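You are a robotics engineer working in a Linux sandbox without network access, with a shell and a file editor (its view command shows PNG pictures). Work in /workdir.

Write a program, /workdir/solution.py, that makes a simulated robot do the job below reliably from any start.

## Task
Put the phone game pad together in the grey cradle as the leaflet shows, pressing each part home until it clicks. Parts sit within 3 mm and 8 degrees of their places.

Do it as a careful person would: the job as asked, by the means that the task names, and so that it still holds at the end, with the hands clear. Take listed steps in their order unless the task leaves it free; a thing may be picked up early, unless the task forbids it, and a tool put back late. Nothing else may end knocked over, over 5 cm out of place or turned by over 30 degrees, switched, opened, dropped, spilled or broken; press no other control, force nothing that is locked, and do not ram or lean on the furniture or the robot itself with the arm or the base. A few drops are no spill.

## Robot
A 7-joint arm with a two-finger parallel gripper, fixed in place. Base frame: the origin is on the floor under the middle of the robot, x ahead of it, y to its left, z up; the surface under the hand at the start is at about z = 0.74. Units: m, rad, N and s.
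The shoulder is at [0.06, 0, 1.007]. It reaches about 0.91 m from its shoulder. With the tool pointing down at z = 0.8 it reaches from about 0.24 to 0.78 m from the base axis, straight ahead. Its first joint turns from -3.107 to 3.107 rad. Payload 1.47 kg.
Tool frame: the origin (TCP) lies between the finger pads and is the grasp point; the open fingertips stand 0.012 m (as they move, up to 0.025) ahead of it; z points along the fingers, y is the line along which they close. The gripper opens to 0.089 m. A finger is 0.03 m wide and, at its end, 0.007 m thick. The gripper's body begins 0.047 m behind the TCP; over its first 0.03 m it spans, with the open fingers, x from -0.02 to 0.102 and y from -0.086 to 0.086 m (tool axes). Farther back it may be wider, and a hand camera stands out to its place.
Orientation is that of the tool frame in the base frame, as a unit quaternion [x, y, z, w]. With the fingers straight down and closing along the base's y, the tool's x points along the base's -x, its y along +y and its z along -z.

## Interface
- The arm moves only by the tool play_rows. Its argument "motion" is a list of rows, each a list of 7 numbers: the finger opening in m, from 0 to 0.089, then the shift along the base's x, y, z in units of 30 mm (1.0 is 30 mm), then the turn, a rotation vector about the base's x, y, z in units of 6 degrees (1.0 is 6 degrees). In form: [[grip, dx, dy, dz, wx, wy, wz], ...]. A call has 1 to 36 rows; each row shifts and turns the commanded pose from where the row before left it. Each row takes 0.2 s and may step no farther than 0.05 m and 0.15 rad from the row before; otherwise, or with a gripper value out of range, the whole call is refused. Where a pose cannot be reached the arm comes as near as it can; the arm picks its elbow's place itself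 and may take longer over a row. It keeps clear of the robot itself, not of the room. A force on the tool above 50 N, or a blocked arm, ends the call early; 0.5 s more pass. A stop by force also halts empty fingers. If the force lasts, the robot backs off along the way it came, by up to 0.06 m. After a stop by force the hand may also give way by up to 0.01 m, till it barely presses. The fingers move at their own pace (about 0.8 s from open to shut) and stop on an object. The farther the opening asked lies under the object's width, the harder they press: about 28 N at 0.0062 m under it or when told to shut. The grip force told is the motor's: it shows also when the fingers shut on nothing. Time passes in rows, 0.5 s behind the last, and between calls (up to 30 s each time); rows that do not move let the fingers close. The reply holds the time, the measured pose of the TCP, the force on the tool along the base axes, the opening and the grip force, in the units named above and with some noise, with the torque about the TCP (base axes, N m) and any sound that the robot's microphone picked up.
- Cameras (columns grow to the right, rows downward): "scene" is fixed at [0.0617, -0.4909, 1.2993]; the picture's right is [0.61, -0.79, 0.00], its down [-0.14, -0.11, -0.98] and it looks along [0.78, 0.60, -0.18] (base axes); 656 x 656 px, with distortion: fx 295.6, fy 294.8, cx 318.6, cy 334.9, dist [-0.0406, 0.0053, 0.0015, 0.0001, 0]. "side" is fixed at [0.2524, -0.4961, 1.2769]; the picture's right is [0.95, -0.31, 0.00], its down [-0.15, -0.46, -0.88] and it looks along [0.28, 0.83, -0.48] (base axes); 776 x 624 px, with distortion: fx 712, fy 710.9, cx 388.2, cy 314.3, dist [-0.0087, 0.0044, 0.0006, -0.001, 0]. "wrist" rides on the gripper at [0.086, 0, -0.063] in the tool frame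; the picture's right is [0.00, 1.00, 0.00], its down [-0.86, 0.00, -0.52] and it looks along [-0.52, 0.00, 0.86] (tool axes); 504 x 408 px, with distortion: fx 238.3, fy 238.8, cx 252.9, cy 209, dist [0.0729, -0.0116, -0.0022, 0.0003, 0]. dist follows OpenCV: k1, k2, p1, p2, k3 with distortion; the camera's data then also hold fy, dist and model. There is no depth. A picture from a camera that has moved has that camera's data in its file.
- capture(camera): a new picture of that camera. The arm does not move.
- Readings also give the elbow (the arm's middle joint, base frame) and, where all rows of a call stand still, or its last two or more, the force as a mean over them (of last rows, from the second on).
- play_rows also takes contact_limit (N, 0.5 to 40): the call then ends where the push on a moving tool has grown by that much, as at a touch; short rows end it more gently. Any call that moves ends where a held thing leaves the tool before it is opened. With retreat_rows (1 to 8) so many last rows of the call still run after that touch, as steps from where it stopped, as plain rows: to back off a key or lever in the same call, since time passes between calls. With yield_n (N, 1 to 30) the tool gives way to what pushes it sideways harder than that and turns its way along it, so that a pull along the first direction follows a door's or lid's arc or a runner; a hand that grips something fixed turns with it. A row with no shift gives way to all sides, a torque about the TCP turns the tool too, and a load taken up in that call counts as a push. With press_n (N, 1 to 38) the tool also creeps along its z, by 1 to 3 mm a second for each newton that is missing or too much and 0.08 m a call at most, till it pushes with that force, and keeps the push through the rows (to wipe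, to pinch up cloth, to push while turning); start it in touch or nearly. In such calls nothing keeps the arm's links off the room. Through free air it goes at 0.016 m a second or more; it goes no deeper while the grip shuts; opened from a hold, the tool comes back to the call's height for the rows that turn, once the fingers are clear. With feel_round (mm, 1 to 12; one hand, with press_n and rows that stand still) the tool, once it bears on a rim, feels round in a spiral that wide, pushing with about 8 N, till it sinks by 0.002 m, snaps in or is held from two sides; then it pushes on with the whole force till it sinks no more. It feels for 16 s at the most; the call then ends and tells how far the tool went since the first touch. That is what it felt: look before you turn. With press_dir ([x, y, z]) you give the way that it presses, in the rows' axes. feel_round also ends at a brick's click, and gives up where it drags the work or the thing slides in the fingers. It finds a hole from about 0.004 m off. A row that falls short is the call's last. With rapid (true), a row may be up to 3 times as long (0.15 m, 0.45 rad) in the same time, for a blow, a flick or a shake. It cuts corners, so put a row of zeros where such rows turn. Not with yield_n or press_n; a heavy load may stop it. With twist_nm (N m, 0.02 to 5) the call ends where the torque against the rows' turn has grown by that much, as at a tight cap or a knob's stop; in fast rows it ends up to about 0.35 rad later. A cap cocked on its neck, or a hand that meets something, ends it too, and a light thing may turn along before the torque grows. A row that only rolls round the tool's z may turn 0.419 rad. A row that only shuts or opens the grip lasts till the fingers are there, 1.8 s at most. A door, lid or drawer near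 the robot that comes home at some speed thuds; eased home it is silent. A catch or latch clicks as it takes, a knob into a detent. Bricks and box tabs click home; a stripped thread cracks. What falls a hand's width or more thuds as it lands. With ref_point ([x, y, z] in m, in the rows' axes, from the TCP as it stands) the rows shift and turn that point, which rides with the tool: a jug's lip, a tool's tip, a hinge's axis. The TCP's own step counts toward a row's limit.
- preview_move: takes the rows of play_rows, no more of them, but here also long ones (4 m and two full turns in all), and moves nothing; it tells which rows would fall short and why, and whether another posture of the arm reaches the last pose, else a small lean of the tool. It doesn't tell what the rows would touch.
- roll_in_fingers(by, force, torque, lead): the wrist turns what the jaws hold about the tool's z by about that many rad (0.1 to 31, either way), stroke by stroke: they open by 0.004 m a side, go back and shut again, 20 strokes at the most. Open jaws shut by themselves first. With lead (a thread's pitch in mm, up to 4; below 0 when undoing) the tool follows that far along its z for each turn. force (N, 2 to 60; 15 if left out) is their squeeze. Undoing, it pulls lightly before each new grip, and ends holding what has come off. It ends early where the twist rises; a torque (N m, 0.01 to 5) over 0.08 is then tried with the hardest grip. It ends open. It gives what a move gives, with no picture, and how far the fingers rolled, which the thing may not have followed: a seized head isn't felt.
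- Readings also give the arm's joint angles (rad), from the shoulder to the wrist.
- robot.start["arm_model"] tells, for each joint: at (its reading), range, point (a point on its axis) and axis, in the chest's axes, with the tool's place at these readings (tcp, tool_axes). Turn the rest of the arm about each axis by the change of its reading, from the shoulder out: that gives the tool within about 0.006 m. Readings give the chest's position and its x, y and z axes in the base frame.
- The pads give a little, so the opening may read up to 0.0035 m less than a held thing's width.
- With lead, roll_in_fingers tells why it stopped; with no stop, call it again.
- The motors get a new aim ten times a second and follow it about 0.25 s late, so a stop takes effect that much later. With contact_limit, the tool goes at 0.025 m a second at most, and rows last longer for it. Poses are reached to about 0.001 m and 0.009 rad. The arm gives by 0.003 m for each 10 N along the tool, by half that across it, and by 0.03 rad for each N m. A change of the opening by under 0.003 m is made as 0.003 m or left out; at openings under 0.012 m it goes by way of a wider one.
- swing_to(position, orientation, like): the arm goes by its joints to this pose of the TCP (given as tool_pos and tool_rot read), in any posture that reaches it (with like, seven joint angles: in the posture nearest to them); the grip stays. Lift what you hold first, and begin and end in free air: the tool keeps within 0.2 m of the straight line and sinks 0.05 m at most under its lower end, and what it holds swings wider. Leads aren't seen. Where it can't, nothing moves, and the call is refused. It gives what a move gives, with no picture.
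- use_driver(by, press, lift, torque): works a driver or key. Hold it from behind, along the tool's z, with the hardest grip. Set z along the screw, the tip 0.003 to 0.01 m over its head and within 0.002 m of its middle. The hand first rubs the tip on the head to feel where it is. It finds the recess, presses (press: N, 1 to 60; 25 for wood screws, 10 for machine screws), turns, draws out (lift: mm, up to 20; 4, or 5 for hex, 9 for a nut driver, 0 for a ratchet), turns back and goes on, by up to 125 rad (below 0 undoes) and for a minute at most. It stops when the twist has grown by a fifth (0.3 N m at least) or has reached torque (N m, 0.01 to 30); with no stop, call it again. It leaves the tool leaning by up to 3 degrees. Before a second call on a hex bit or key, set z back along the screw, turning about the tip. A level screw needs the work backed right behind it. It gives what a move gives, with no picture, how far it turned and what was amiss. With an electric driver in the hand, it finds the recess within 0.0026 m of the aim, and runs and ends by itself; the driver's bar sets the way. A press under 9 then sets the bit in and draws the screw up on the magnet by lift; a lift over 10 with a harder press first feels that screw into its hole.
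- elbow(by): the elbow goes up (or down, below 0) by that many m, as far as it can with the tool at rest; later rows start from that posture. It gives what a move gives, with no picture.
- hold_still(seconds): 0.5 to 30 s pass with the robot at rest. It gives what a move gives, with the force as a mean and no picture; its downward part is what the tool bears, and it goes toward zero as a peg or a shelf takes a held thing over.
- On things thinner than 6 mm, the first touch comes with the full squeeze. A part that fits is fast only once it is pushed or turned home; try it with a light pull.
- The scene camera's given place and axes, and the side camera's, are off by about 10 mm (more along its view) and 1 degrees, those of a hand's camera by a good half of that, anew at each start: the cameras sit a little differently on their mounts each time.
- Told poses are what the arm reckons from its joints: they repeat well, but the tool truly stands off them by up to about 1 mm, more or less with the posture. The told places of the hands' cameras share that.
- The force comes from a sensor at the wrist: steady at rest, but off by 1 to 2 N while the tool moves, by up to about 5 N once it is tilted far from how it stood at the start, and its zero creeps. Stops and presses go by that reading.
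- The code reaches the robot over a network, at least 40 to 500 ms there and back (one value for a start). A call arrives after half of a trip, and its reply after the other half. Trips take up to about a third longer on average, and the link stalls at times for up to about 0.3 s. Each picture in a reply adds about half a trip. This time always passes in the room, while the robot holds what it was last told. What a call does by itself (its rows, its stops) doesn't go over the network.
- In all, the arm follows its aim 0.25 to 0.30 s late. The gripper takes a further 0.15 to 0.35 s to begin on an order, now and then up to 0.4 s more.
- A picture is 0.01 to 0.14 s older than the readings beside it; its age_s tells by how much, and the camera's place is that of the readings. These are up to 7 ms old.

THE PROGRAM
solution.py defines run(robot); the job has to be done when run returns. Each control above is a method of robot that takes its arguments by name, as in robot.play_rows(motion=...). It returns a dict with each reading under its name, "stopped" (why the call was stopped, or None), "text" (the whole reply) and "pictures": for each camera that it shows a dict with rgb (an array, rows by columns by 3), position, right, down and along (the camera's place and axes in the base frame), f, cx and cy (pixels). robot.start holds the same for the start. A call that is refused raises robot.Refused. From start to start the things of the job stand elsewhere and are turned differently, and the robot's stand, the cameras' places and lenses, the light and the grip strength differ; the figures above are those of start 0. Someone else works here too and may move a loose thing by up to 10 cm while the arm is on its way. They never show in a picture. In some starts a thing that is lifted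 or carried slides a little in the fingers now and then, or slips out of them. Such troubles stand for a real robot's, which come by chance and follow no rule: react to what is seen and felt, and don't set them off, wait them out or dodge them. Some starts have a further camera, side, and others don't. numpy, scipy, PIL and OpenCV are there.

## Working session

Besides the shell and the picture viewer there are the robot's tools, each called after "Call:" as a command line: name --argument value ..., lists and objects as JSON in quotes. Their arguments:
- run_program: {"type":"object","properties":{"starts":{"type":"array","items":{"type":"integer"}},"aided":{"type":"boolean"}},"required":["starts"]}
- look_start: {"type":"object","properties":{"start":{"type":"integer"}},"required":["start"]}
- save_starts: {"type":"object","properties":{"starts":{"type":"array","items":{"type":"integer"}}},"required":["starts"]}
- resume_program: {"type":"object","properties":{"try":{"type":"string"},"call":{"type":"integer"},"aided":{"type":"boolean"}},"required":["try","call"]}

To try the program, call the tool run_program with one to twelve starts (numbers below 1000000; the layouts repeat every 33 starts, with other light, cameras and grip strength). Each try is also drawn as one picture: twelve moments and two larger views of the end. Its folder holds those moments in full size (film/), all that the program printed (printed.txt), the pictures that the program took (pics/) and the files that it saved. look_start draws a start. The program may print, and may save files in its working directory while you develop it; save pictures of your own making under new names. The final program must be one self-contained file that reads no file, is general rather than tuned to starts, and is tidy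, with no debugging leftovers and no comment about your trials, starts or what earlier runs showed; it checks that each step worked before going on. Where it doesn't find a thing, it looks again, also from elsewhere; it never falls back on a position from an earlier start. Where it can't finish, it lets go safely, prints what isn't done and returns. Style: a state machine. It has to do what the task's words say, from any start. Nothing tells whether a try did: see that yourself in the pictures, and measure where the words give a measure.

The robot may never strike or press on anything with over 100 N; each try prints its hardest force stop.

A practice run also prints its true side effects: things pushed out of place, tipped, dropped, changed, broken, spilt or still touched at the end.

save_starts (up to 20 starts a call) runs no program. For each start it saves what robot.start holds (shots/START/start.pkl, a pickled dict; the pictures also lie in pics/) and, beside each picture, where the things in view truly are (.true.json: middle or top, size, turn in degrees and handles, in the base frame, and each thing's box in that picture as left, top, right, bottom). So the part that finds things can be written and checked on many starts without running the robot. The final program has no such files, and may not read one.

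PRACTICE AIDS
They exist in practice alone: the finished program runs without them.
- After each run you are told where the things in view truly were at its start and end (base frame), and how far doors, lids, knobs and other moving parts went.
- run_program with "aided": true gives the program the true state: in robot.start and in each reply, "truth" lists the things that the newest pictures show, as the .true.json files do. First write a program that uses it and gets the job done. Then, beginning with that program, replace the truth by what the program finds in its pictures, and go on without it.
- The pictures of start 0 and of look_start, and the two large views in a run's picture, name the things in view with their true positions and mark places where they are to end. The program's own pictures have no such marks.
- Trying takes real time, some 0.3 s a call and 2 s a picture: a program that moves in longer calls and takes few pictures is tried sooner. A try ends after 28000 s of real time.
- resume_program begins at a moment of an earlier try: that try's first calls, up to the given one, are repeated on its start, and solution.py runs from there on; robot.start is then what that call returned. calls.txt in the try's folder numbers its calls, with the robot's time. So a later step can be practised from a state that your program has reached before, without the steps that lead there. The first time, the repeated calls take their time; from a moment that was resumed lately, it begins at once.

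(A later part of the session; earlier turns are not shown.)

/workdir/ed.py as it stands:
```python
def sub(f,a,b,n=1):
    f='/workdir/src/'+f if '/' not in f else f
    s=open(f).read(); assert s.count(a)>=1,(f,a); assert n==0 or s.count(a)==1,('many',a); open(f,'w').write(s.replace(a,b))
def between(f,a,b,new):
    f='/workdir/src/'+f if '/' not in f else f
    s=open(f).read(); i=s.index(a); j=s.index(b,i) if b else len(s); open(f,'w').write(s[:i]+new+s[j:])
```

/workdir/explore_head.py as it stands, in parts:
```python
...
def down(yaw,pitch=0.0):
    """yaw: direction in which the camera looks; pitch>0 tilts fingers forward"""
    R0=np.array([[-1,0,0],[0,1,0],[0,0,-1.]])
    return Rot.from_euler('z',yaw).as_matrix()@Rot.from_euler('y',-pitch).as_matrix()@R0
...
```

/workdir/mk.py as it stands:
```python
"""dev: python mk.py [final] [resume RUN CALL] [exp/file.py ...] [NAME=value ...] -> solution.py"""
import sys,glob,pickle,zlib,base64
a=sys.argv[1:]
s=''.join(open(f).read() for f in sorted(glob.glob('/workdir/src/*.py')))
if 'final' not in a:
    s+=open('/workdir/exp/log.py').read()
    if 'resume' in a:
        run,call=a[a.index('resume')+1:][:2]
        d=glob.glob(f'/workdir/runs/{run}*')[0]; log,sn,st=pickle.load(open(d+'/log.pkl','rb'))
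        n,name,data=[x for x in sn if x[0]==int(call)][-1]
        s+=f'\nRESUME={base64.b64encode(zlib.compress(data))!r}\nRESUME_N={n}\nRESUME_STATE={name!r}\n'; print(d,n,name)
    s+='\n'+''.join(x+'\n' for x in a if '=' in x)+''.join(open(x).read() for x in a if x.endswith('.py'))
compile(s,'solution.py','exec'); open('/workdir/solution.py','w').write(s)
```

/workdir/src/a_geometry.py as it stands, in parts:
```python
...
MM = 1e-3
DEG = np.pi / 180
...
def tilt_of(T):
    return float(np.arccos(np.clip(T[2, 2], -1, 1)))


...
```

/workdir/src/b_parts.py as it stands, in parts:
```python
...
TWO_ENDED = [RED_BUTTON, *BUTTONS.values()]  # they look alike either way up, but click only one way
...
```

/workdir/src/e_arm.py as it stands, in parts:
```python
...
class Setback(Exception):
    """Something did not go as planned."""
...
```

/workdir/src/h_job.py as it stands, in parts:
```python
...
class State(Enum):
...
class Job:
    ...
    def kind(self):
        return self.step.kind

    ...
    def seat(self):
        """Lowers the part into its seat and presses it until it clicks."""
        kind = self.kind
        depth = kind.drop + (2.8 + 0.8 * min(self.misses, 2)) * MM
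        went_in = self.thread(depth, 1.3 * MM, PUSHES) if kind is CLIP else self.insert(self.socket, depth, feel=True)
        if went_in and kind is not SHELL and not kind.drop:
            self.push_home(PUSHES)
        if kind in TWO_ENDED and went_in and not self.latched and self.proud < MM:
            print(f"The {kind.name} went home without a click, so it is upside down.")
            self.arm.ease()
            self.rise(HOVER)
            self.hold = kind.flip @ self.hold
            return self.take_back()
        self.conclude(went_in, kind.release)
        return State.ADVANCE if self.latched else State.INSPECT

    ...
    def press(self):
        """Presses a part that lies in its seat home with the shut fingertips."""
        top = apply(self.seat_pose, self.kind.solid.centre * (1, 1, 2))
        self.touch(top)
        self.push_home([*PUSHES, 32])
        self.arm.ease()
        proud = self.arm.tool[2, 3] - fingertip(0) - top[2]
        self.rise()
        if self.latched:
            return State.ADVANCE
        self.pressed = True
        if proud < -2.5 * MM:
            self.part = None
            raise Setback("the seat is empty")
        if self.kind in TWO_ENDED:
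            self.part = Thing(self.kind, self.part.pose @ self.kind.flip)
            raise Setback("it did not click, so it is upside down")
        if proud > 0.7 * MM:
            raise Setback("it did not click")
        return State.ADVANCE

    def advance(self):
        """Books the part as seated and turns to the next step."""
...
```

View /workdir/v/a.png

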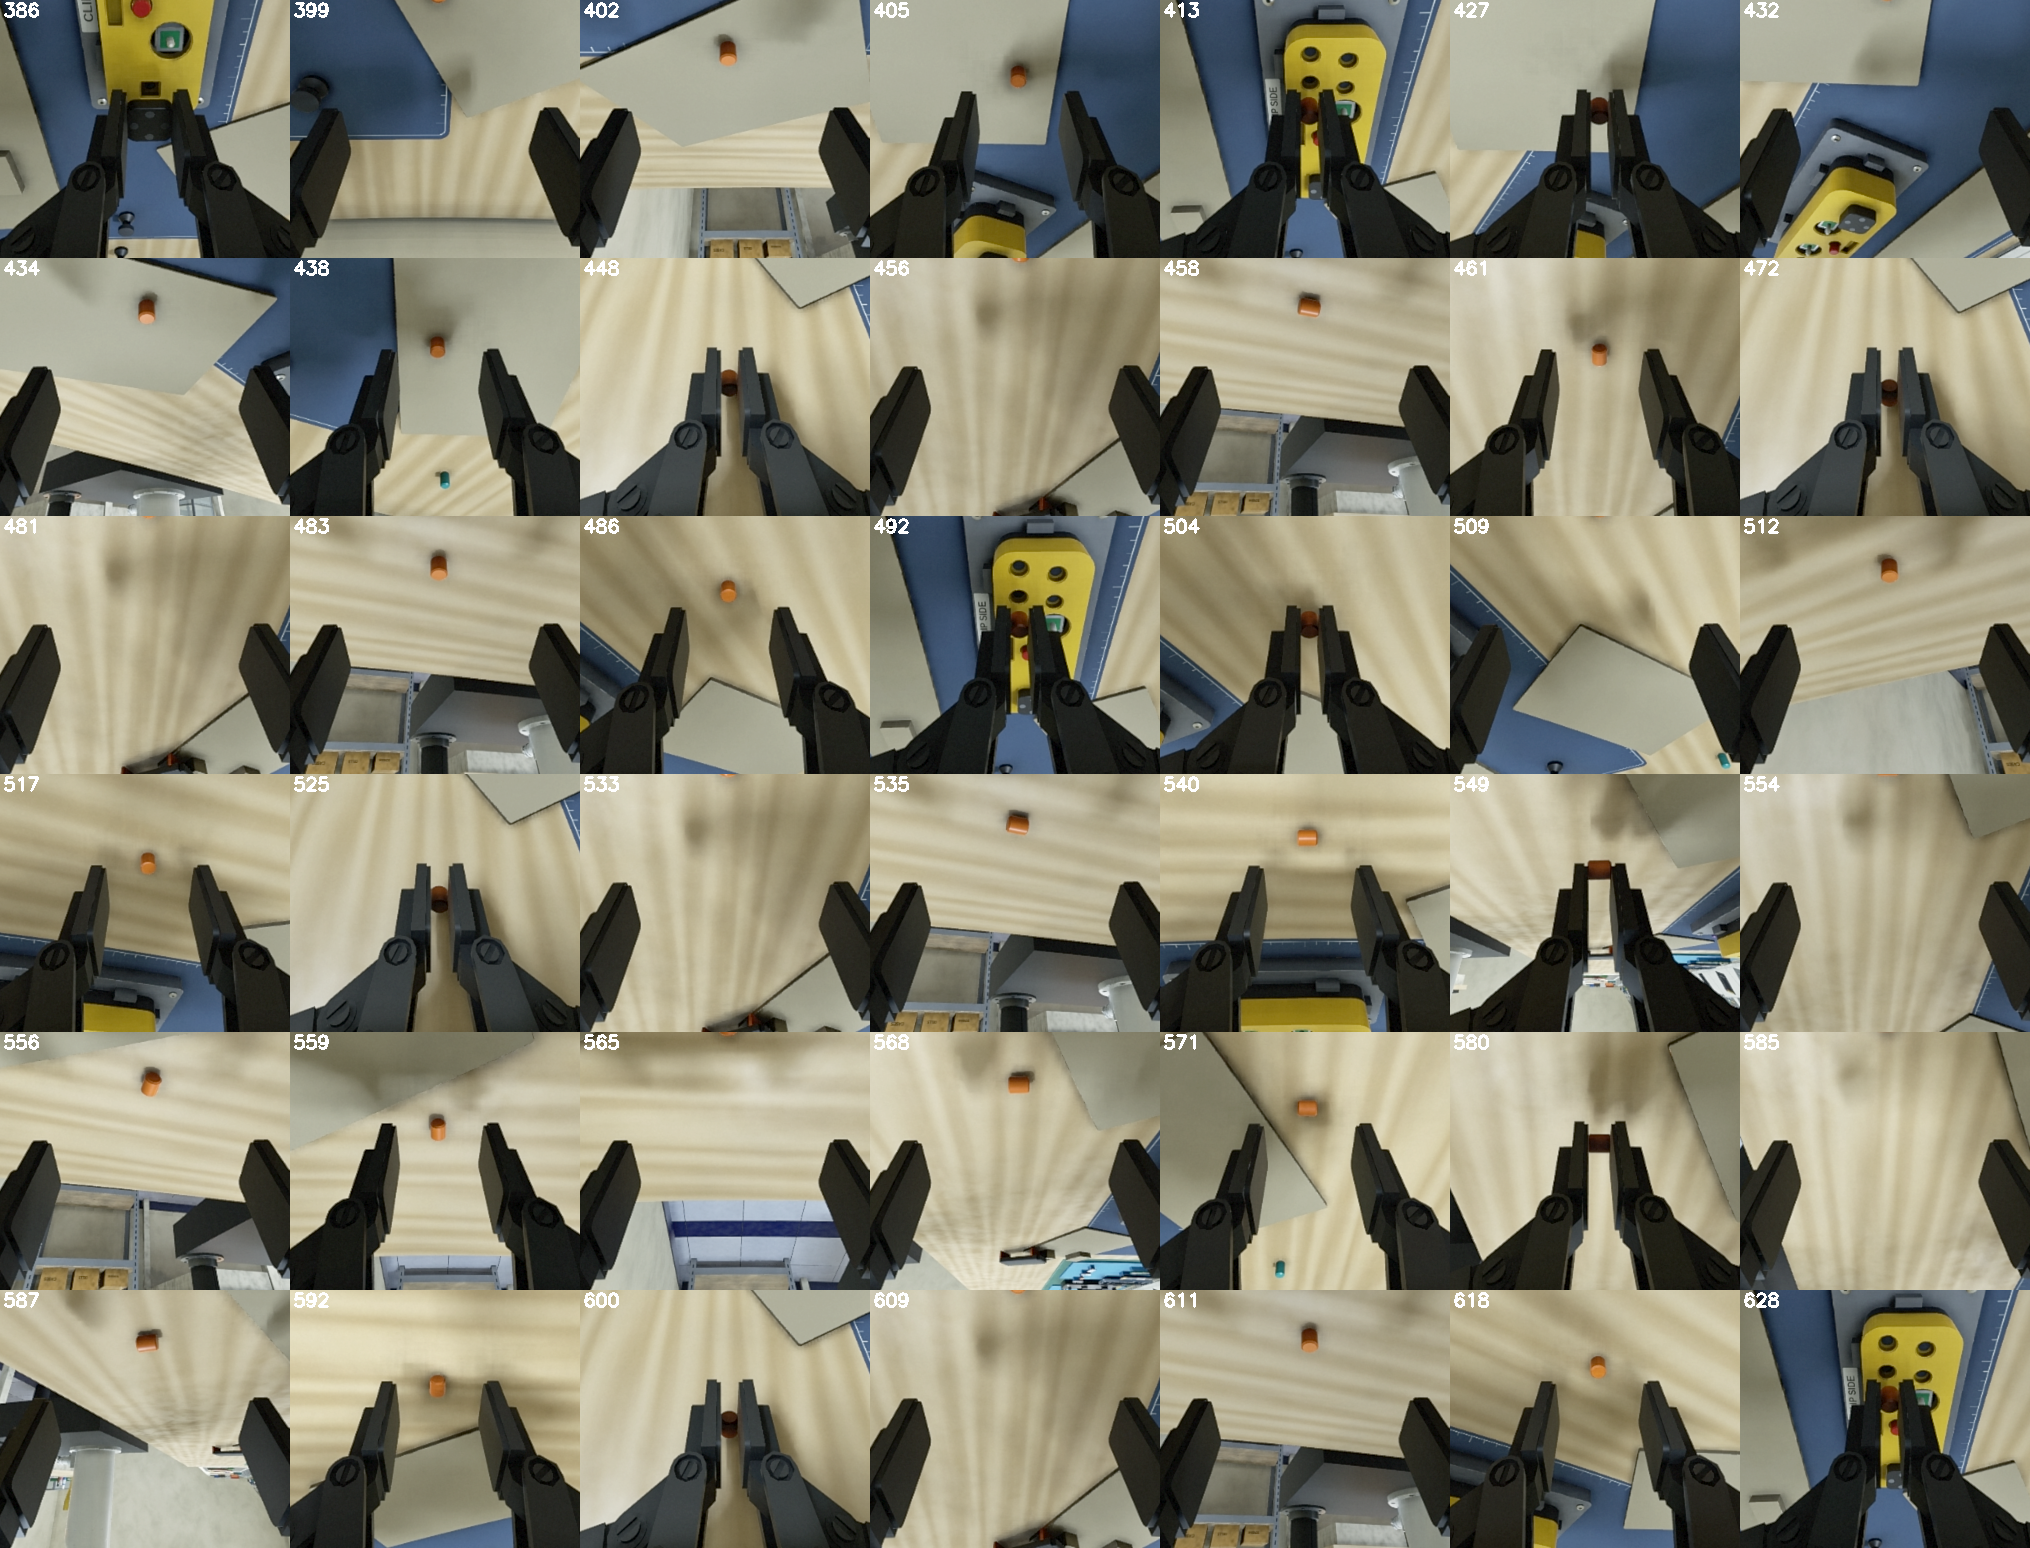

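```bash
cd /workdir && cat > /tmp/e6.py <<'EOF'
from ed import *
f='h_job.py'
sub(f,'''        if kind in TWO_ENDED and went_in and not self.latched and self.proud < MM:
            print(f"The {kind.name} went home without a click, so it is upside down.")
''','''        toppled = self.setbacks or self.detours or tilt_of(self.part.pose) > 45 * DEG
        if kind in TWO_ENDED and toppled and went_in and not self.latched and self.proud < MM:
            print(f"The {kind.name} went home without a click, so it is tried the other way up.")
''')
sub(f,'''            raise Setback("it did not click, so it is upside down")
''','''            raise Setback("it did not click, so it is tried the other way up")
''')
sub(f,'''            raise Setback("it did not click")
        return State.ADVANCE
''','''            raise Setback("it did not click")
        print(f"The {self.kind.name} sits fully home, though no click was heard.")
        return State.ADVANCE
''')
EOF
python /tmp/e6.py; sed -n '/def seat(self)/,/def advance/p' src/h_job.py; python mk.py
```

```text
    def seat(self):
        """Lowers the part into its seat and presses it until it clicks."""
        kind = self.kind
        depth = kind.drop + (2.8 + 0.8 * min(self.misses, 2)) * MM
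        went_in = self.thread(depth, 1.3 * MM, PUSHES) if kind is CLIP else self.insert(self.socket, depth, feel=True)
        if went_in and kind is not SHELL and not kind.drop:
            self.push_home(PUSHES)
        toppled = self.setbacks or self.detours or tilt_of(self.part.pose) > 45 * DEG
        if kind in TWO_ENDED and toppled and went_in and not self.latched and self.proud < MM:
            print(f"The {kind.name} went home without a click, so it is tried the other way up.")
            self.arm.ease()
            self.rise(HOVER)
            self.hold = kind.flip @ self.hold
            return self.take_back()
        self.conclude(went_in, kind.release)
        return State.ADVANCE if self.latched else State.INSPECT

    def inspect(self):
        """Looks at a part that was let go without a click."""
        self.measure()
        if not self.in_seat():
            raise Setback("it does not lie in its seat")
        return State.ADVANCE if self.kind is SHELL else State.PRESS

    def press(self):
        """Presses a part that lies in its seat home with the shut fingertips."""
        top = apply(self.seat_pose, self.kind.solid.centre * (1, 1, 2))
        self.touch(top)
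        self.push_home([*PUSHES, 32])
        self.arm.ease()
        proud = self.arm.tool[2, 3] - fingertip(0) - top[2]
        self.rise()
        if self.latched:
            return State.ADVANCE
        self.pressed = True
        if proud < -2.5 * MM:
            self.part = None
            raise Setback("the seat is empty")
        if self.kind in TWO_ENDED:
            self.part = Thing(self.kind, self.part.pose @ self.kind.flip)
            raise Setback("it did not click, so it is tried the other way up")
        if proud > 0.7 * MM:
            raise Setback("it did not click")
        print(f"The {self.kind.name} sits fully home, though no click was heard.")
        return State.ADVANCE

    def advance(self):
```

Call:
run_program --starts '[469372,933406,524451,393677,177488,726460,45846,759424,499721,883084,857298,888151]' --aided true

```text
start 469372: the program ran to its end; ended at 1194 s after 557 calls; force stops 0; side effects: none; picture: runs/031_start469372/film.png
truly, at the start (base frame, m): pad shell middle [0.763, 0.164, 0.754], turned -93.0 degrees; pouch cell middle [0.632, -0.103, 0.756], turned -96.0 degrees; rumble motor middle [0.668, 0.235, 0.745], turned 25.0 degrees; rumble motor middle [0.47, -0.081, 0.745], turned -170.0 degrees; pad circuit board middle [0.765, 0.339, 0.754], turned -88.0 degrees; stick module middle [0.447, 0.282, 0.748], turned -169.0 degrees; stick module middle [0.545, -0.089, 0.752], turned 179.0 degrees; pad cover middle [0.76, -0.024, 0.753], turned -89.0 degrees; steering key middle [0.468, 0.4, 0.746], turned 157.0 degrees; red button middle [0.549, -0.019, 0.749], turned -94.0 degrees; orange button middle [0.386, 0.383, 0.746], turned -164.0 degrees; teal button middle [0.655,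 0.428, 0.75], turned 143.0 degrees; purple button middle [0.393, 0.413, 0.746], turned 129.0 degrees; white button middle [0.507, 0.22, 0.746], turned -108.0 degrees; thumb cap middle [0.655, 0.526, 0.749], turned -130.0 degrees; thumb cap middle [0.491, 0.15, 0.749], turned -60.0 degrees
truly, at the end (base frame, m): pad shell middle [0.6, 0.17, 0.762], turned -90.0 degrees; pouch cell middle [0.6, 0.17, 0.758], turned -90.0 degrees; rumble motor middle [0.6, 0.223, 0.76], turned 90.0 degrees; rumble motor middle [0.6, 0.117, 0.76], turned -90.0 degrees; pad circuit board middle [0.6, 0.17, 0.769], turned -89.0 degrees; stick module middle [0.59, 0.191, 0.777], turned -90.0 degrees; stick module middle [0.591, 0.149, 0.777], turned -90.0 degrees; pad cover middle [0.6, 0.17, 0.773], turned -90.0 degrees; steering key middle [0.602, 0.224, 0.784], turned 90.0 degrees; red button middle [0.607, 0.17, 0.783], turned -96.0 degrees; orange button middle [0.613, 0.124, 0.783], turned -88.0 degrees; teal button middle [0.613, 0.104, 0.783], turned 23.0 degrees; purple button middle [0.591, 0.108, 0.783], turned -155.0 degrees; white button middle [0.592, 0.128, 0.783], turned -17.0 degrees; thumb cap middle [0.591, 0.149, 0.788], turned 96.0 degrees; thumb cap middle [0.59, 0.191, 0.788], turned -135.0 degrees
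The game pad is put together.
calls 557 t 1194 cpu 276 MB 371

start 933406: the program ran to its end; ended at 1258 s after 598 calls; force stops 0; side effects: none; picture: runs/031_start933406/film.png
truly, at the start (base frame, m): pad shell middle [0.222, -0.655, 0.754], turned 18.0 degrees; pouch cell middle [0.002, -0.54, 0.756], turned -176.0 degrees; rumble motor middle [-0.065, -0.336, 0.745], turned 18.0 degrees; rumble motor middle [0.259, -0.561, 0.745], turned 6.0 degrees; pad circuit board middle [0.455, -0.65, 0.754], turned -177.0 degrees; stick module middle [0.186, -0.561, 0.748], turned -94.0 degrees; stick module middle [0.4, -0.487, 0.751], turned 28.0 degrees; pad cover middle [0.001, -0.642, 0.753], turned -10.0 degrees; steering key middle [0.423, -0.339, 0.746], turned 52.0 degrees; red button middle [0.232, -0.375, 0.745], turned 121.0 degrees; orange button middle [0.485, -0.36, 0.746], turned -122.0 degrees; teal button middle [0.342, -0.571, 0.746], turned 29.0 degrees; purple button middle [0.351, -0.431, 0.746], turned -74.0 degrees; white button middle [0.181, -0.434, 0.746], turned -174.0 degrees; thumb cap middle [0.411, -0.398, 0.749], turned -10.0 degrees; thumb cap middle [0.316, -0.377, 0.749], turned -95.0 degrees
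truly, at the end (base frame, m): pad shell middle [0.27, -0.5, 0.762], turned -180.0 degrees; pouch cell middle [0.27, -0.5, 0.758], turned 0.0 degrees; rumble motor middle [0.217, -0.5, 0.76], turned -180.0 degrees; rumble motor middle [0.323, -0.5, 0.76], turned 180.0 degrees; pad circuit board middle [0.27, -0.5, 0.769], turned 180.0 degrees; stick module middle [0.249, -0.491, 0.777], turned 180.0 degrees; stick module middle [0.291, -0.491, 0.777], turned -2.0 degrees; pad cover middle [0.27, -0.5, 0.773], turned -180.0 degrees; steering key middle [0.324, -0.502, 0.784], turned -180.0 degrees; red button middle [0.27, -0.507, 0.783], turned 136.0 degrees; orange button middle [0.224, -0.514, 0.783], turned -137.0 degrees; teal button middle [0.204, -0.514, 0.783], turned -32.0 degrees; purple button middle [0.208, -0.492, 0.783], turned -74.0 degrees; white button middle [0.228, -0.492, 0.783], turned 96.0 degrees; thumb cap middle [0.249, -0.491, 0.788], turned 125.0 degrees; thumb cap middle [0.291, -0.491, 0.788], turned -95.0 degrees
carry (board): stopped in row 7: the held thing left the tool; the commanded pose is now the measured one
locate (teal button): it is not where it was expected
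The game pad is put together.
calls 598 t 1258 cpu 332 MB 406

start 524451: the program ran to its end; ended at 1850 s after 763 calls; force stops 0; side effects: none; picture: runs/031_start524451/film.png
truly, at the start (base frame, m): pad shell middle [0.709, 0.233, 0.754], turned -92.0 degrees; pouch cell middle [0.594, -0.081, 0.756], turned -91.0 degrees; rumble motor middle [0.455, 0.224, 0.745], turned -154.0 degrees; rumble motor middle [0.569, -0.158, 0.745], turned 54.0 degrees; pad circuit board middle [0.71, 0.408, 0.754], turned -87.0 degrees; stick module middle [0.575, 0.303, 0.752], turned 11.0 degrees; stick module middle [0.528, -0.183, 0.749], turned 104.0 degrees; pad cover middle [0.707, 0.045, 0.753], turned -88.0 degrees; steering key middle [0.326, 0.439, 0.746], turned 18.0 degrees; red button middle [0.481, 0.109, 0.745], turned -37.0 degrees; orange button middle [0.633, 0.495, 0.746], turned 24.0 degrees; teal button middle [0.464, 0.274, 0.746], turned 54.0 degrees; purple button middle [0.577, 0.341, 0.75], turned 30.0 degrees; white button middle [0.581, 0.393, 0.75], turned -152.0 degrees; thumb cap middle [0.62, 0.203, 0.749], turned 101.0 degrees; thumb cap middle [0.457, 0.317, 0.749], turned -103.0 degrees
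truly, at the end (base frame, m): pad shell middle [0.55, 0.17, 0.762], turned -90.0 degrees; pouch cell middle [0.55, 0.17, 0.758], turned 90.0 degrees; rumble motor middle [0.55, 0.223, 0.76], turned 90.0 degrees; rumble motor middle [0.55, 0.117, 0.76], turned -90.0 degrees; pad circuit board middle [0.55, 0.17, 0.769], turned -91.0 degrees; stick module middle [0.541, 0.191, 0.777], turned -90.0 degrees; stick module middle [0.532, -0.075, 0.766], turned 157.0 degrees; pad cover middle [0.707, 0.045, 0.753], turned -88.0 degrees; steering key middle [0.326, 0.439, 0.746], turned 18.0 degrees; red button middle [0.481, 0.109, 0.745], turned -37.0 degrees; orange button middle [0.633, 0.495, 0.746], turned 24.0 degrees; teal button middle [0.464, 0.274, 0.746], turned 54.0 degrees; purple button middle [0.577, 0.341, 0.75], turned 30.0 degrees; white button middle [0.581, 0.393, 0.75], turned -152.0 degrees; thumb cap middle [0.62, 0.203, 0.749], turned 101.0 degrees; thumb cap middle [0.457, 0.317, 0.749], turned -103.0 degrees
carry (motor): stopped in row 4: the held thing left the tool; the commanded pose is now the measured one
carry (motor): stopped in row 10: the held thing left the tool; the commanded pose is now the measured one
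carry (stick module): stopped in row 12: the held thing left the tool; the commanded pose is now the measured one
locate (stick module): it is not where it was expected
locate (stick module): it is not where it was expected
locate (stick module): it is not where it was expected
locate (stick module): it is not where it was expected
locate (stick module): it is not where it was expected
locate (stick module): it is not where it was expected
locate (stick module): it is not where it was expected
locate (stick module): it is not where it was expected
locate (stick module): it is not where it was expected
locate (stick module): it is not where it was expected
locate (stick module): it is not where it was expected
locate (stick module): it is not where it was expected
Not done: stick module, cover, red button, steering key, orange button, teal button, white button, purple button, thumb cap, thumb cap, phone clip
calls 763 t 1850 cpu 789 MB 534

start 393677: the program ran to its end; ended at 1038 s after 497 calls; force stops 0; side effects: none; picture: runs/031_start393677/film.png
truly, at the start (base frame, m): pad shell middle [0.681, 0.175, 0.754], turned -177.0 degrees; pouch cell middle [0.593, -0.139, 0.756], turned -93.0 degrees; rumble motor middle [0.451, -0.275, 0.745], turned 88.0 degrees; rumble motor middle [0.649, -0.24, 0.745], turned -30.0 degrees; pad circuit board middle [0.706, 0.328, 0.754], turned -87.0 degrees; stick module middle [0.4, 0.26, 0.748], turned 102.0 degrees; stick module middle [0.46, 0.218, 0.748], turned -121.0 degrees; pad cover middle [0.697, -0.066, 0.753], turned 96.0 degrees; steering key middle [0.428, 0.147, 0.746], turned 138.0 degrees; red button middle [0.372, -0.073, 0.745], turned 7.0 degrees; orange button middle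 [0.617, 0.418, 0.75], turned -19.0 degrees; teal button middle [0.458, 0.373, 0.746], turned -57.0 degrees; purple button middle [0.581, 0.376, 0.75], turned -169.0 degrees; white button middle [0.619, 0.237, 0.746], turned -48.0 degrees; thumb cap middle [0.413, 0.333, 0.749], turned 7.0 degrees; thumb cap middle [0.592, 0.495, 0.749], turned 165.0 degrees
truly, at the end (base frame, m): pad shell middle [0.55, 0.12, 0.762], turned -90.0 degrees; pouch cell middle [0.55, 0.12, 0.758], turned 90.0 degrees; rumble motor middle [0.55, 0.173, 0.76], turned 90.0 degrees; rumble motor middle [0.55, 0.067, 0.76], turned 90.0 degrees; pad circuit board middle [0.55, 0.12, 0.769], turned -91.0 degrees; stick module middle [0.541, 0.141, 0.777], turned -90.0 degrees; stick module middle [0.541, 0.099, 0.777], turned 180.0 degrees; pad cover middle [0.55, 0.12, 0.773], turned -90.0 degrees; steering key middle [0.552, 0.174, 0.784], turned -179.0 degrees; red button middle [0.557, 0.12, 0.783], turned -158.0 degrees; orange button middle [0.564, 0.074, 0.783], turned -124.0 degrees; teal button middle [0.564, 0.054, 0.783], turned 123.0 degrees; purple button middle [0.542, 0.058, 0.783], turned 39.0 degrees; white button middle [0.542, 0.078, 0.783], turned -123.0 degrees; thumb cap middle [0.541, 0.141, 0.788], turned 172.0 degrees; thumb cap middle [0.541, 0.099, 0.788], turned 45.0 degrees
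The game pad is put together.
calls 497 t 1038 cpu 234 MB 369

start 177488: the program ran to its end; ended at 1173 s after 531 calls; force stops 0; side effects: none; picture: runs/031_start177488/film.png
truly, at the start (base frame, m): pad shell middle [0.695, 0.225, 0.754], turned 75.0 degrees; pouch cell middle [0.59, -0.048, 0.756], turned -86.0 degrees; rumble motor middle [0.485, -0.01, 0.748], turned -73.0 degrees; rumble motor middle [0.603, 0.334, 0.749], turned -15.0 degrees; pad circuit board middle [0.706, 0.388, 0.754], turned -86.0 degrees; stick module middle [0.464, 0.294, 0.748], turned 14.0 degrees; stick module middle [0.41, 0.104, 0.748], turned -136.0 degrees; pad cover middle [0.712, 0.025, 0.753], turned -87.0 degrees; steering key middle [0.521, 0.437, 0.75], turned 105.0 degrees; red button middle [0.698, -0.126, 0.745], turned -35.0 degrees; orange button middle [0.384, 0.243, 0.746], turned 39.0 degrees; teal button middle [0.575, 0.609, 0.746], turned -167.0 degrees; purple button middle [0.403, 0.174, 0.746], turned -88.0 degrees; white button middle [0.47, 0.149, 0.746], turned -12.0 degrees; thumb cap middle [0.424, 0.475, 0.749], turned 12.0 degrees; thumb cap middle [0.547, 0.363, 0.753], turned 71.0 degrees
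truly, at the end (base frame, m): pad shell middle [0.55, 0.221, 0.762], turned -90.0 degrees; pouch cell middle [0.55, 0.221, 0.758], turned 90.0 degrees; rumble motor middle [0.55, 0.274, 0.76], turned -90.0 degrees; rumble motor middle [0.55, 0.168, 0.76], turned 89.0 degrees; pad circuit board middle [0.55, 0.221, 0.769], turned -90.0 degrees; stick module middle [0.541, 0.2, 0.777], turned -90.0 degrees; stick module middle [0.54, 0.242, 0.777], turned -90.0 degrees; pad cover middle [0.55, 0.221, 0.773], turned -90.0 degrees; steering key middle [0.552, 0.275, 0.784], turned -87.0 degrees; red button middle [0.557, 0.221, 0.783], turned -65.0 degrees; orange button middle [0.563, 0.175, 0.783], turned -66.0 degrees; teal button middle [0.563, 0.155, 0.783], turned 42.0 degrees; purple button middle [0.541, 0.159, 0.783], turned -134.0 degrees; white button middle [0.541, 0.179, 0.783], turned -87.0 degrees; thumb cap middle [0.541, 0.2, 0.788], turned -93.0 degrees; thumb cap middle [0.54, 0.242, 0.788], turned -5.0 degrees
inspect (steering key): it does not lie in its seat
The game pad is put together.
calls 531 t 1173 cpu 259 MB 372

start 726460: the program ran to its end; ended at 1856 s after 772 calls; force stops 0; side effects: none; picture: runs/031_start726460/film.png
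truly, at the start (base frame, m): pad shell middle [0.711, 0.076, 0.754], turned -71.0 degrees; pouch cell middle [0.59, -0.148, 0.756], turned -86.0 degrees; rumble motor middle [0.463, 0.047, 0.745], turned 150.0 degrees; rumble motor middle [0.465, 0.273, 0.748], turned -173.0 degrees; pad circuit board middle [0.7, 0.305, 0.754], turned -87.0 degrees; stick module middle [0.362, -0.176, 0.748], turned 8.0 degrees; stick module middle [0.782, -0.123, 0.748], turned 21.0 degrees; pad cover middle [0.692, -0.096, 0.753], turned 88.0 degrees; steering key middle [0.511, 0.4, 0.75], turned -155.0 degrees; red button middle [0.335, 0.06, 0.745], turned 0.0 degrees; orange button middle [0.542, 0.23, 0.746], turned 85.0 degrees; teal button middle [0.411, 0.343, 0.745], turned 76.0 degrees; purple button middle [0.637, 0.463, 0.746], turned -152.0 degrees; white button middle [0.615, 0.527, 0.746], turned -45.0 degrees; thumb cap middle [0.366, 0.364, 0.749], turned -146.0 degrees; thumb cap middle [0.617, 0.067, 0.749], turned -86.0 degrees
truly, at the end (base frame, m): pad shell middle [0.55, 0.12, 0.762], turned -90.0 degrees; pouch cell middle [0.55, 0.12, 0.758], turned -90.0 degrees; rumble motor middle [0.55, 0.173, 0.76], turned 90.0 degrees; rumble motor middle [0.549, 0.067, 0.759], turned -90.0 degrees; pad circuit board middle [0.55, 0.12, 0.769], turned -89.0 degrees; stick module middle [0.541, 0.099, 0.777], turned 90.0 degrees; stick module middle [0.541, 0.141, 0.777], turned -90.0 degrees; pad cover middle [0.55, 0.12, 0.773], turned -90.0 degrees; steering key middle [0.552, 0.174, 0.784], turned 180.0 degrees; red button middle [0.557, 0.12, 0.783], turned 60.0 degrees; orange button middle [0.564, 0.074, 0.783], turned 85.0 degrees; teal button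 middle [0.564, 0.054, 0.783], turned -113.0 degrees; purple button middle [0.542, 0.058, 0.783], turned 73.0 degrees; white button middle [0.542, 0.078, 0.783], turned -68.0 degrees; thumb cap middle [0.541, 0.141, 0.788], turned 49.0 degrees; thumb cap middle [0.541, 0.099, 0.788], turned -176.0 degrees
inspect (motor): it does not lie in its seat
pick (cover): it has moved
locate (cover): it is not where it was expected
pick (teal button): the fingers met something
The teal button went home without a click, so it is tried the other way up.
pick (white button): the fingers did not close on it
The game pad is put together.
calls 772 t 1855 cpu 405 MB 383

start 45846: the program ran to its end; ended at 1718 s after 801 calls; force stops 0; side effects: none; picture: runs/031_start45846/film.png
truly, at the start (base frame, m): pad shell middle [0.7, 0.33, 0.754], turned -92.0 degrees; pouch cell middle [0.59, 0.052, 0.756], turned -86.0 degrees; rumble motor middle [0.451, 0.373, 0.745], turned 111.0 degrees; rumble motor middle [0.459, 0.095, 0.745], turned 46.0 degrees; pad circuit board middle [0.7, 0.505, 0.754], turned -87.0 degrees; stick module middle [0.616, 0.252, 0.748], turned 100.0 degrees; stick module middle [0.557, 0.163, 0.752], turned -137.0 degrees; pad cover middle [0.67, 0.08, 0.752], turned -86.0 degrees; steering key middle [0.612, 0.397, 0.746], turned 159.0 degrees; red button middle [0.496, -0.018, 0.745], turned -58.0 degrees; orange button middle [0.343, 0.461, 0.746], turned 29.0 degrees; teal button middle [0.405, 0.379, 0.746], turned -101.0 degrees; purple button middle [0.583, 0.561, 0.75], turned -111.0 degrees; white button middle [0.482, 0.606, 0.745], turned 86.0 degrees; thumb cap middle [0.55, 0.694, 0.749], turned -104.0 degrees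; thumb cap middle [0.499, 0.501, 0.753], turned 10.0 degrees
truly, at the end (base frame, m): pad shell middle [0.549, 0.32, 0.762], turned -90.0 degrees; pouch cell middle [0.549, 0.32, 0.758], turned 90.0 degrees; rumble motor middle [0.55, 0.267, 0.76], turned 90.0 degrees; rumble motor middle [0.549, 0.373, 0.76], turned -90.0 degrees; pad circuit board middle [0.549, 0.32, 0.769], turned -90.0 degrees; stick module middle [0.54, 0.299, 0.777], turned 179.0 degrees; stick module middle [0.541, 0.341, 0.777], turned 0.0 degrees; pad cover middle [0.549, 0.32, 0.773], turned -90.0 degrees; steering key middle [0.552, 0.374, 0.784], turned 90.0 degrees; red button middle [0.556, 0.32, 0.783], turned 121.0 degrees; orange button middle [0.563, 0.274, 0.783], turned 149.0 degrees; teal button middle [0.563, 0.254, 0.783], turned 34.0 degrees; purple button middle [0.541, 0.258, 0.783], turned 114.0 degrees; white button middle [0.541, 0.278, 0.783], turned 168.0 degrees; thumb cap middle [0.541, 0.341, 0.788], turned 31.0 degrees; thumb cap middle [0.54, 0.299, 0.788], turned 99.0 degrees
carry (stick module): stopped in row 5: the held thing left the tool; the commanded pose is now the measured one
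pick (white button): the fingers met something
The white button went home without a click, so it is tried the other way up.
stand_up (phone clip): it did not go in
The game pad is put together.
calls 801 t 1718 cpu 406 MB 387

start 759424: the program ran to its end; ended at 1333 s after 544 calls; force stops 0; side effects: none; picture: runs/031_start759424/film.png
truly, at the start (base frame, m): pad shell middle [0.711, 0.192, 0.754], turned 100.0 degrees; pouch cell middle [0.626, -0.082, 0.756], turned -84.0 degrees; rumble motor middle [0.631, -0.006, 0.749], turned -47.0 degrees; rumble motor middle [0.431, 0.136, 0.745], turned 99.0 degrees; pad circuit board middle [0.757, 0.368, 0.754], turned -88.0 degrees; stick module middle [0.507, 0.16, 0.748], turned -173.0 degrees; stick module middle [0.424, 0.188, 0.748], turned -10.0 degrees; pad cover middle [0.742, -0.048, 0.753], turned 69.0 degrees; steering key middle [0.522, 0.518, 0.746], turned -17.0 degrees; red button middle [0.592, 0.0, 0.749], turned -119.0 degrees; orange button middle [0.567, 0.467, 0.75], turned -12.0 degrees; teal button middle [0.507, 0.36, 0.746], turned -47.0 degrees; purple button middle [0.527, 0.114, 0.746], turned -55.0 degrees; white button middle [0.485, 0.513, 0.746], turned -160.0 degrees; thumb cap middle [0.413, 0.386, 0.749], turned -60.0 degrees; thumb cap middle [0.596, 0.305, 0.753], turned 121.0 degrees
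truly, at the end (base frame, m): pad shell middle [0.6, 0.17, 0.762], turned -90.0 degrees; pouch cell middle [0.6, 0.17, 0.758], turned 90.0 degrees; rumble motor middle [0.6, 0.223, 0.76], turned -90.0 degrees; rumble motor middle [0.6, 0.117, 0.76], turned 90.0 degrees; pad circuit board middle [0.6, 0.17, 0.769], turned -91.0 degrees; stick module middle [0.591, 0.191, 0.777], turned -91.0 degrees; stick module middle [0.59, 0.149, 0.777], turned 89.0 degrees; pad cover middle [0.6, 0.17, 0.773], turned -90.0 degrees; steering key middle [0.602, 0.224, 0.784], turned -90.0 degrees; red button middle [0.607, 0.17, 0.783], turned -43.0 degrees; orange button middle [0.613, 0.124, 0.783], turned -119.0 degrees; teal button middle [0.613, 0.104, 0.783], turned -17.0 degrees; purple button middle [0.591, 0.108, 0.783], turned 34.0 degrees; white button middle [0.592, 0.128, 0.783], turned -25.0 degrees; thumb cap middle [0.591, 0.191, 0.788], turned -31.0 degrees; thumb cap middle [0.59, 0.149, 0.788], turned 150.0 degrees
The game pad is put together.
calls 544 t 1333 cpu 285 MB 370

start 499721: the program ran to its end; ended at 1268 s after 563 calls; force stops 0; side effects: none; picture: runs/031_start499721/film.png
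truly, at the start (base frame, m): pad shell middle [0.712, 0.122, 0.754], turned -93.0 degrees; pouch cell middle [0.59, -0.148, 0.756], turned -86.0 degrees; rumble motor middle [0.418, -0.15, 0.745], turned 34.0 degrees; rumble motor middle [0.406, 0.165, 0.745], turned 48.0 degrees; pad circuit board middle [0.715, 0.297, 0.754], turned -88.0 degrees; stick module middle [0.485, 0.039, 0.748], turned 67.0 degrees; stick module middle [0.63, 0.069, 0.748], turned -135.0 degrees; pad cover middle [0.731, -0.125, 0.753], turned 89.0 degrees; steering key middle [0.593, 0.312, 0.75], turned -61.0 degrees; red button middle [0.487, 0.208, 0.744], turned -134.0 degrees; orange button middle [0.526, 0.4, 0.75], turned -115.0 degrees; teal button middle [0.565, 0.474, 0.746], turned -7.0 degrees; purple button middle [0.46, 0.126, 0.746], turned 38.0 degrees; white button middle [0.466, 0.195, 0.746], turned -69.0 degrees; thumb cap middle [0.418, 0.26, 0.749], turned -162.0 degrees; thumb cap middle [0.409, 0.448, 0.749], turned -92.0 degrees
truly, at the end (base frame, m): pad shell middle [0.55, 0.12, 0.762], turned -90.0 degrees; pouch cell middle [0.55, 0.12, 0.758], turned 89.0 degrees; rumble motor middle [0.55, 0.067, 0.76], turned 89.0 degrees; rumble motor middle [0.55, 0.173, 0.76], turned -90.0 degrees; pad circuit board middle [0.55, 0.12, 0.769], turned -91.0 degrees; stick module middle [0.541, 0.099, 0.777], turned 179.0 degrees; stick module middle [0.541, 0.141, 0.777], turned -92.0 degrees; pad cover middle [0.55, 0.12, 0.773], turned -91.0 degrees; steering key middle [0.552, 0.174, 0.784], turned 89.0 degrees; red button middle [0.557, 0.12, 0.783], turned 26.0 degrees; orange button middle [0.564, 0.074, 0.783], turned -38.0 degrees; teal button middle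 [0.563, 0.054, 0.783], turned 128.0 degrees; purple button middle [0.541, 0.058, 0.783], turned 8.0 degrees; white button middle [0.542, 0.078, 0.783], turned 21.0 degrees; thumb cap middle [0.541, 0.099, 0.788], turned -87.0 degrees; thumb cap middle [0.541, 0.141, 0.788], turned -152.0 degrees
The game pad is put together.
calls 563 t 1268 cpu 259 MB 370

start 883084: the program ran to its end; ended at 1189 s after 585 calls; force stops 0; side effects: none; picture: runs/031_start883084/film.png
truly, at the start (base frame, m): pad shell middle [0.714, 0.239, 0.754], turned 79.0 degrees; pouch cell middle [0.621, -0.026, 0.756], turned -89.0 degrees; rumble motor middle [0.455, 0.255, 0.745], turned -20.0 degrees; rumble motor middle [0.468, -0.06, 0.745], turned 169.0 degrees; pad circuit board middle [0.741, 0.441, 0.754], turned -84.0 degrees; stick module middle [0.502, 0.243, 0.748], turned -3.0 degrees; stick module middle [0.605, 0.082, 0.752], turned 66.0 degrees; pad cover middle [0.75, -0.05, 0.753], turned 81.0 degrees; steering key middle [0.491, 0.328, 0.746], turned -109.0 degrees; red button middle [0.542, 0.25, 0.745], turned 31.0 degrees; orange button middle [0.397, 0.474, 0.746], turned -48.0 degrees; teal button middle [0.538, 0.293, 0.746], turned -26.0 degrees; purple button middle [0.648, 0.323, 0.746], turned 131.0 degrees; white button middle [0.505, 0.163, 0.746], turned 94.0 degrees; thumb cap middle [0.651, 0.598, 0.749], turned 142.0 degrees; thumb cap middle [0.391, 0.382, 0.749], turned -114.0 degrees
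truly, at the end (base frame, m): pad shell middle [0.6, 0.22, 0.762], turned -90.0 degrees; pouch cell middle [0.6, 0.22, 0.758], turned -90.0 degrees; rumble motor middle [0.599, 0.273, 0.76], turned -90.0 degrees; rumble motor middle [0.6, 0.167, 0.759], turned -89.0 degrees; pad circuit board middle [0.6, 0.22, 0.769], turned -91.0 degrees; stick module middle [0.59, 0.199, 0.777], turned -89.0 degrees; stick module middle [0.591, 0.241, 0.777], turned 90.0 degrees; pad cover middle [0.6, 0.22, 0.773], turned -90.0 degrees; steering key middle [0.601, 0.274, 0.784], turned -90.0 degrees; red button middle [0.607, 0.22, 0.783], turned -59.0 degrees; orange button middle [0.614, 0.174, 0.783], turned -33.0 degrees; teal button middle [0.614, 0.154, 0.783], turned 64.0 degrees; purple button middle [0.592, 0.158, 0.783], turned -18.0 degrees; white button middle [0.592, 0.178, 0.783], turned 64.0 degrees; thumb cap middle [0.591, 0.241, 0.788], turned -83.0 degrees; thumb cap middle [0.59, 0.199, 0.788], turned -173.0 degrees
carry (orange button): stopped in row 12: the held thing left the tool; the commanded pose is now the measured one
The game pad is put together.
calls 585 t 1189 cpu 300 MB 391

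start 857298: the program ran to its end; ended at 1565 s after 629 calls; force stops 0; side effects: none; picture: runs/031_start857298/film.png
truly, at the start (base frame, m): pad shell middle [0.252, -0.634, 0.754], turned -45.0 degrees; pouch cell middle [-0.025, -0.529, 0.756], turned -171.0 degrees; rumble motor middle [0.084, -0.304, 0.745], turned 124.0 degrees; rumble motor middle [0.153, -0.382, 0.745], turned 176.0 degrees; pad circuit board middle [0.432, -0.653, 0.754], turned -176.0 degrees; stick module middle [-0.125, -0.406, 0.748], turned 36.0 degrees; stick module middle [0.26, -0.373, 0.748], turned -12.0 degrees; pad cover middle [-0.006, -0.661, 0.753], turned -176.0 degrees; steering key middle [0.587, -0.458, 0.746], turned 143.0 degrees; red button middle [-0.005, -0.321, 0.745], turned 114.0 degrees; orange button middle [0.444, -0.583, 0.745], turned 175.0 degrees; teal button middle [0.509, -0.393, 0.746], turned -76.0 degrees; purple button middle [0.461, -0.512, 0.75], turned 145.0 degrees; white button middle [0.434, -0.504, 0.75], turned 22.0 degrees; thumb cap middle [0.507, -0.468, 0.753], turned 8.0 degrees; thumb cap middle [0.577, -0.586, 0.749], turned 62.0 degrees
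truly, at the end (base frame, m): pad shell middle [0.22, -0.5, 0.762], turned -180.0 degrees; pouch cell middle [0.22, -0.5, 0.758], turned 0.0 degrees; rumble motor middle [0.273, -0.5, 0.76], turned 0.0 degrees; rumble motor middle [0.167, -0.5, 0.76], turned 179.0 degrees; pad circuit board middle [0.22, -0.5, 0.769], turned 179.0 degrees; stick module middle [0.241, -0.491, 0.777], turned -1.0 degrees; stick module middle [0.199, -0.49, 0.777], turned -89.0 degrees; pad cover middle [0.22, -0.5, 0.773], turned -180.0 degrees; steering key middle [0.274, -0.502, 0.784], turned -90.0 degrees; red button middle [0.22, -0.507, 0.783], turned -6.0 degrees; orange button middle [0.174, -0.514, 0.783], turned -128.0 degrees; teal button middle [0.154, -0.514, 0.783], turned 104.0 degrees; purple button middle [0.158, -0.492, 0.783], turned -109.0 degrees; white button middle [0.178, -0.492, 0.783], turned 157.0 degrees; thumb cap middle [0.241, -0.491, 0.788], turned 113.0 degrees; thumb cap middle [0.199, -0.49, 0.788], turned -73.0 degrees
locate (motor): it is not where it was expected
pick (orange button): the fingers met something
The game pad is put together.
calls 629 t 1565 cpu 345 MB 372

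start 888151: the program ran to its end; ended at 1465 s after 666 calls; force stops 0; side effects: none; picture: runs/031_start888151/film.png
truly, at the start (base frame, m): pad shell middle [0.576, 0.496, 0.754], turned 151.0 degrees; pouch cell middle [0.734, 0.242, 0.756], turned -41.0 degrees; rumble motor middle [0.704, 0.091, 0.745], turned -174.0 degrees; rumble motor middle [0.654, 0.064, 0.745], turned -50.0 degrees; pad circuit board middle [0.49, 0.638, 0.754], turned -42.0 degrees; stick module middle [0.622, 0.23, 0.752], turned -157.0 degrees; stick module middle [0.418, 0.339, 0.748], turned -169.0 degrees; pad cover middle [0.793, 0.37, 0.753], turned -56.0 degrees; steering key middle [0.329, 0.604, 0.75], turned 29.0 degrees; red button middle [0.529, 0.252, 0.745], turned -164.0 degrees; orange button middle [0.229, 0.415, 0.746], turned 69.0 degrees; teal button middle [0.35, 0.643, 0.75], turned -26.0 degrees; purple button middle [0.208, 0.591, 0.746], turned -18.0 degrees; white button middle [0.211, 0.655, 0.746], turned 130.0 degrees; thumb cap middle [0.381, 0.407, 0.749], turned -129.0 degrees; thumb cap middle [0.261, 0.709, 0.749], turned 97.0 degrees
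truly, at the end (base frame, m): pad shell middle [0.516, 0.403, 0.762], turned -45.0 degrees; pouch cell middle [0.516, 0.403, 0.758], turned 135.0 degrees; rumble motor middle [0.478, 0.44, 0.76], turned 135.0 degrees; rumble motor middle [0.554, 0.365, 0.76], turned 135.0 degrees; pad circuit board middle [0.516, 0.403, 0.769], turned -45.0 degrees; stick module middle [0.524, 0.382, 0.777], turned -135.0 degrees; stick module middle [0.495, 0.411, 0.777], turned 134.0 degrees; pad cover middle [0.516, 0.403, 0.773], turned -45.0 degrees; steering key middle [0.479, 0.442, 0.784], turned -44.0 degrees; red button middle [0.521, 0.408, 0.783], turned 151.0 degrees; orange button middle [0.559, 0.381, 0.783], turned -20.0 degrees; teal button middle [0.573, 0.366, 0.783], turned 153.0 degrees; purple button middle [0.555, 0.354, 0.783], turned -123.0 degrees; white button middle [0.54, 0.368, 0.783], turned 26.0 degrees; thumb cap middle [0.495, 0.411, 0.788], turned 156.0 degrees; thumb cap middle [0.524, 0.382, 0.788], turned 170.0 degrees
pick (board): the arm fell short
pick (board): the arm fell short
pick (cover): the arm fell short
pick (red button): it has moved
locate (red button): it is not where it was expected
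locate (red button): it is not where it was expected
The game pad is put together.
calls 666 t 1465 cpu 375 MB 404
```

```bash
cd /workdir; ls; ls bak; ls src; wc -l src/* bak/final_0125.py; ls -d runs/031* 2>/dev/null | head -20; cat tr.sh
```

```text
ba.py
bak
calib.pkl
cam.py
cv
cvmake.py
data.py
dev.py
ds.py
ed.py
exp
explore_head.py
g1.py
g2.py
g3.py
g4.py
geo.py
he19.npy
kin.py
lg.py
load.py
mk.py
pads.pkl
paints.pkl
par.sh
pics
q.py
runs
shots
solution.py
src
start0
sv
svmake.py
t1.py
t10.py
t11.py
t12.py
t13.py
t14.py
t15.py
t16.py
t17.py
t18.py
t19.py
t2.py
t20.py
t21.py
t22.py
t23.py
t24.py
t25.py
t26.py
t27.py
t28.py
t29.py
t3.py
t30.py
t31.py
t32.py
t33.py
t34.py
t35.py
t36.py
t37.py
t38.py
t39.py
t4.py
t40.py
t41.py
t42.py
t43.py
t44.py
t45.py
t46.py
t47.py
t48.py
t49.py
t5.py
t50.py
t51.py
t6.py
t60.py
t7.py
t8.py
t9.py
tr.sh
v
final_0125.py
src_0020
src_0125
src_0850
src_0935
src_1100
src_1115
src_1215
src_1225
src_2050
src_2100
src_2200
src_2215
src_2250
src_2340
a_geometry.py
b_parts.py
c_vision.py
d_search.py
e_arm.py
f_bench.py
g_plan.py
h_job.py
   228 src/a_geometry.py
   191 src/b_parts.py
   235 src/c_vision.py
   334 src/d_search.py
   180 src/e_arm.py
   188 src/f_bench.py
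   280 src/g_plan.py
   556 src/h_job.py
  2190 bak/final_0125.py
  4382 total
runs/031_start177488
runs/031_start393677
runs/031_start45846
runs/031_start469372
runs/031_start499721
runs/031_start524451
runs/031_start726460
runs/031_start759424
runs/031_start857298
runs/031_start883084
runs/031_start888151
runs/031_start933406
#!/bin/bash
# compact trace: tr.sh RUN [from] [to]
cat /workdir/runs/$1*/trace.txt | awk -v a=${2:-0} -v b=${3:-99999} '{n=substr($1,2)+0; if(n>=a&&n<=b)print}' | grep -v "clip holder\|{}  F\|'contact_limit': 8}  F [^]]*] w [0-9.]* *$\|'contact_limit': 4}  F [^]]*] w [0-9.]* *$\|{} \[.*w [0-9.]* *$" | sed "s/stopped in row \([0-9]*\): lim was asked.*the r[ow]*/LIM/; s/ t[0-9]*\]/]/; s/{'press_n': /p/; s/, 'yield_n': [0-9.]*}//; s/{'contact_limit': \([0-9]\)}/c\1/; s/, 'feel_round': /feel/; s/\['\([a-z ]*\)'\]/\1/; s/  */ /g; s/\[ /[/g" | awk '/^\[[0-9]*\] [A-Z]/{printf "\n%s",$0;next}{sub(/^\[[0-9]*\]/,"");printf " |%s",$0}' | sed 's/ w [0-9.]* */ /g' | cut -c1-${W:-420}; echo
```

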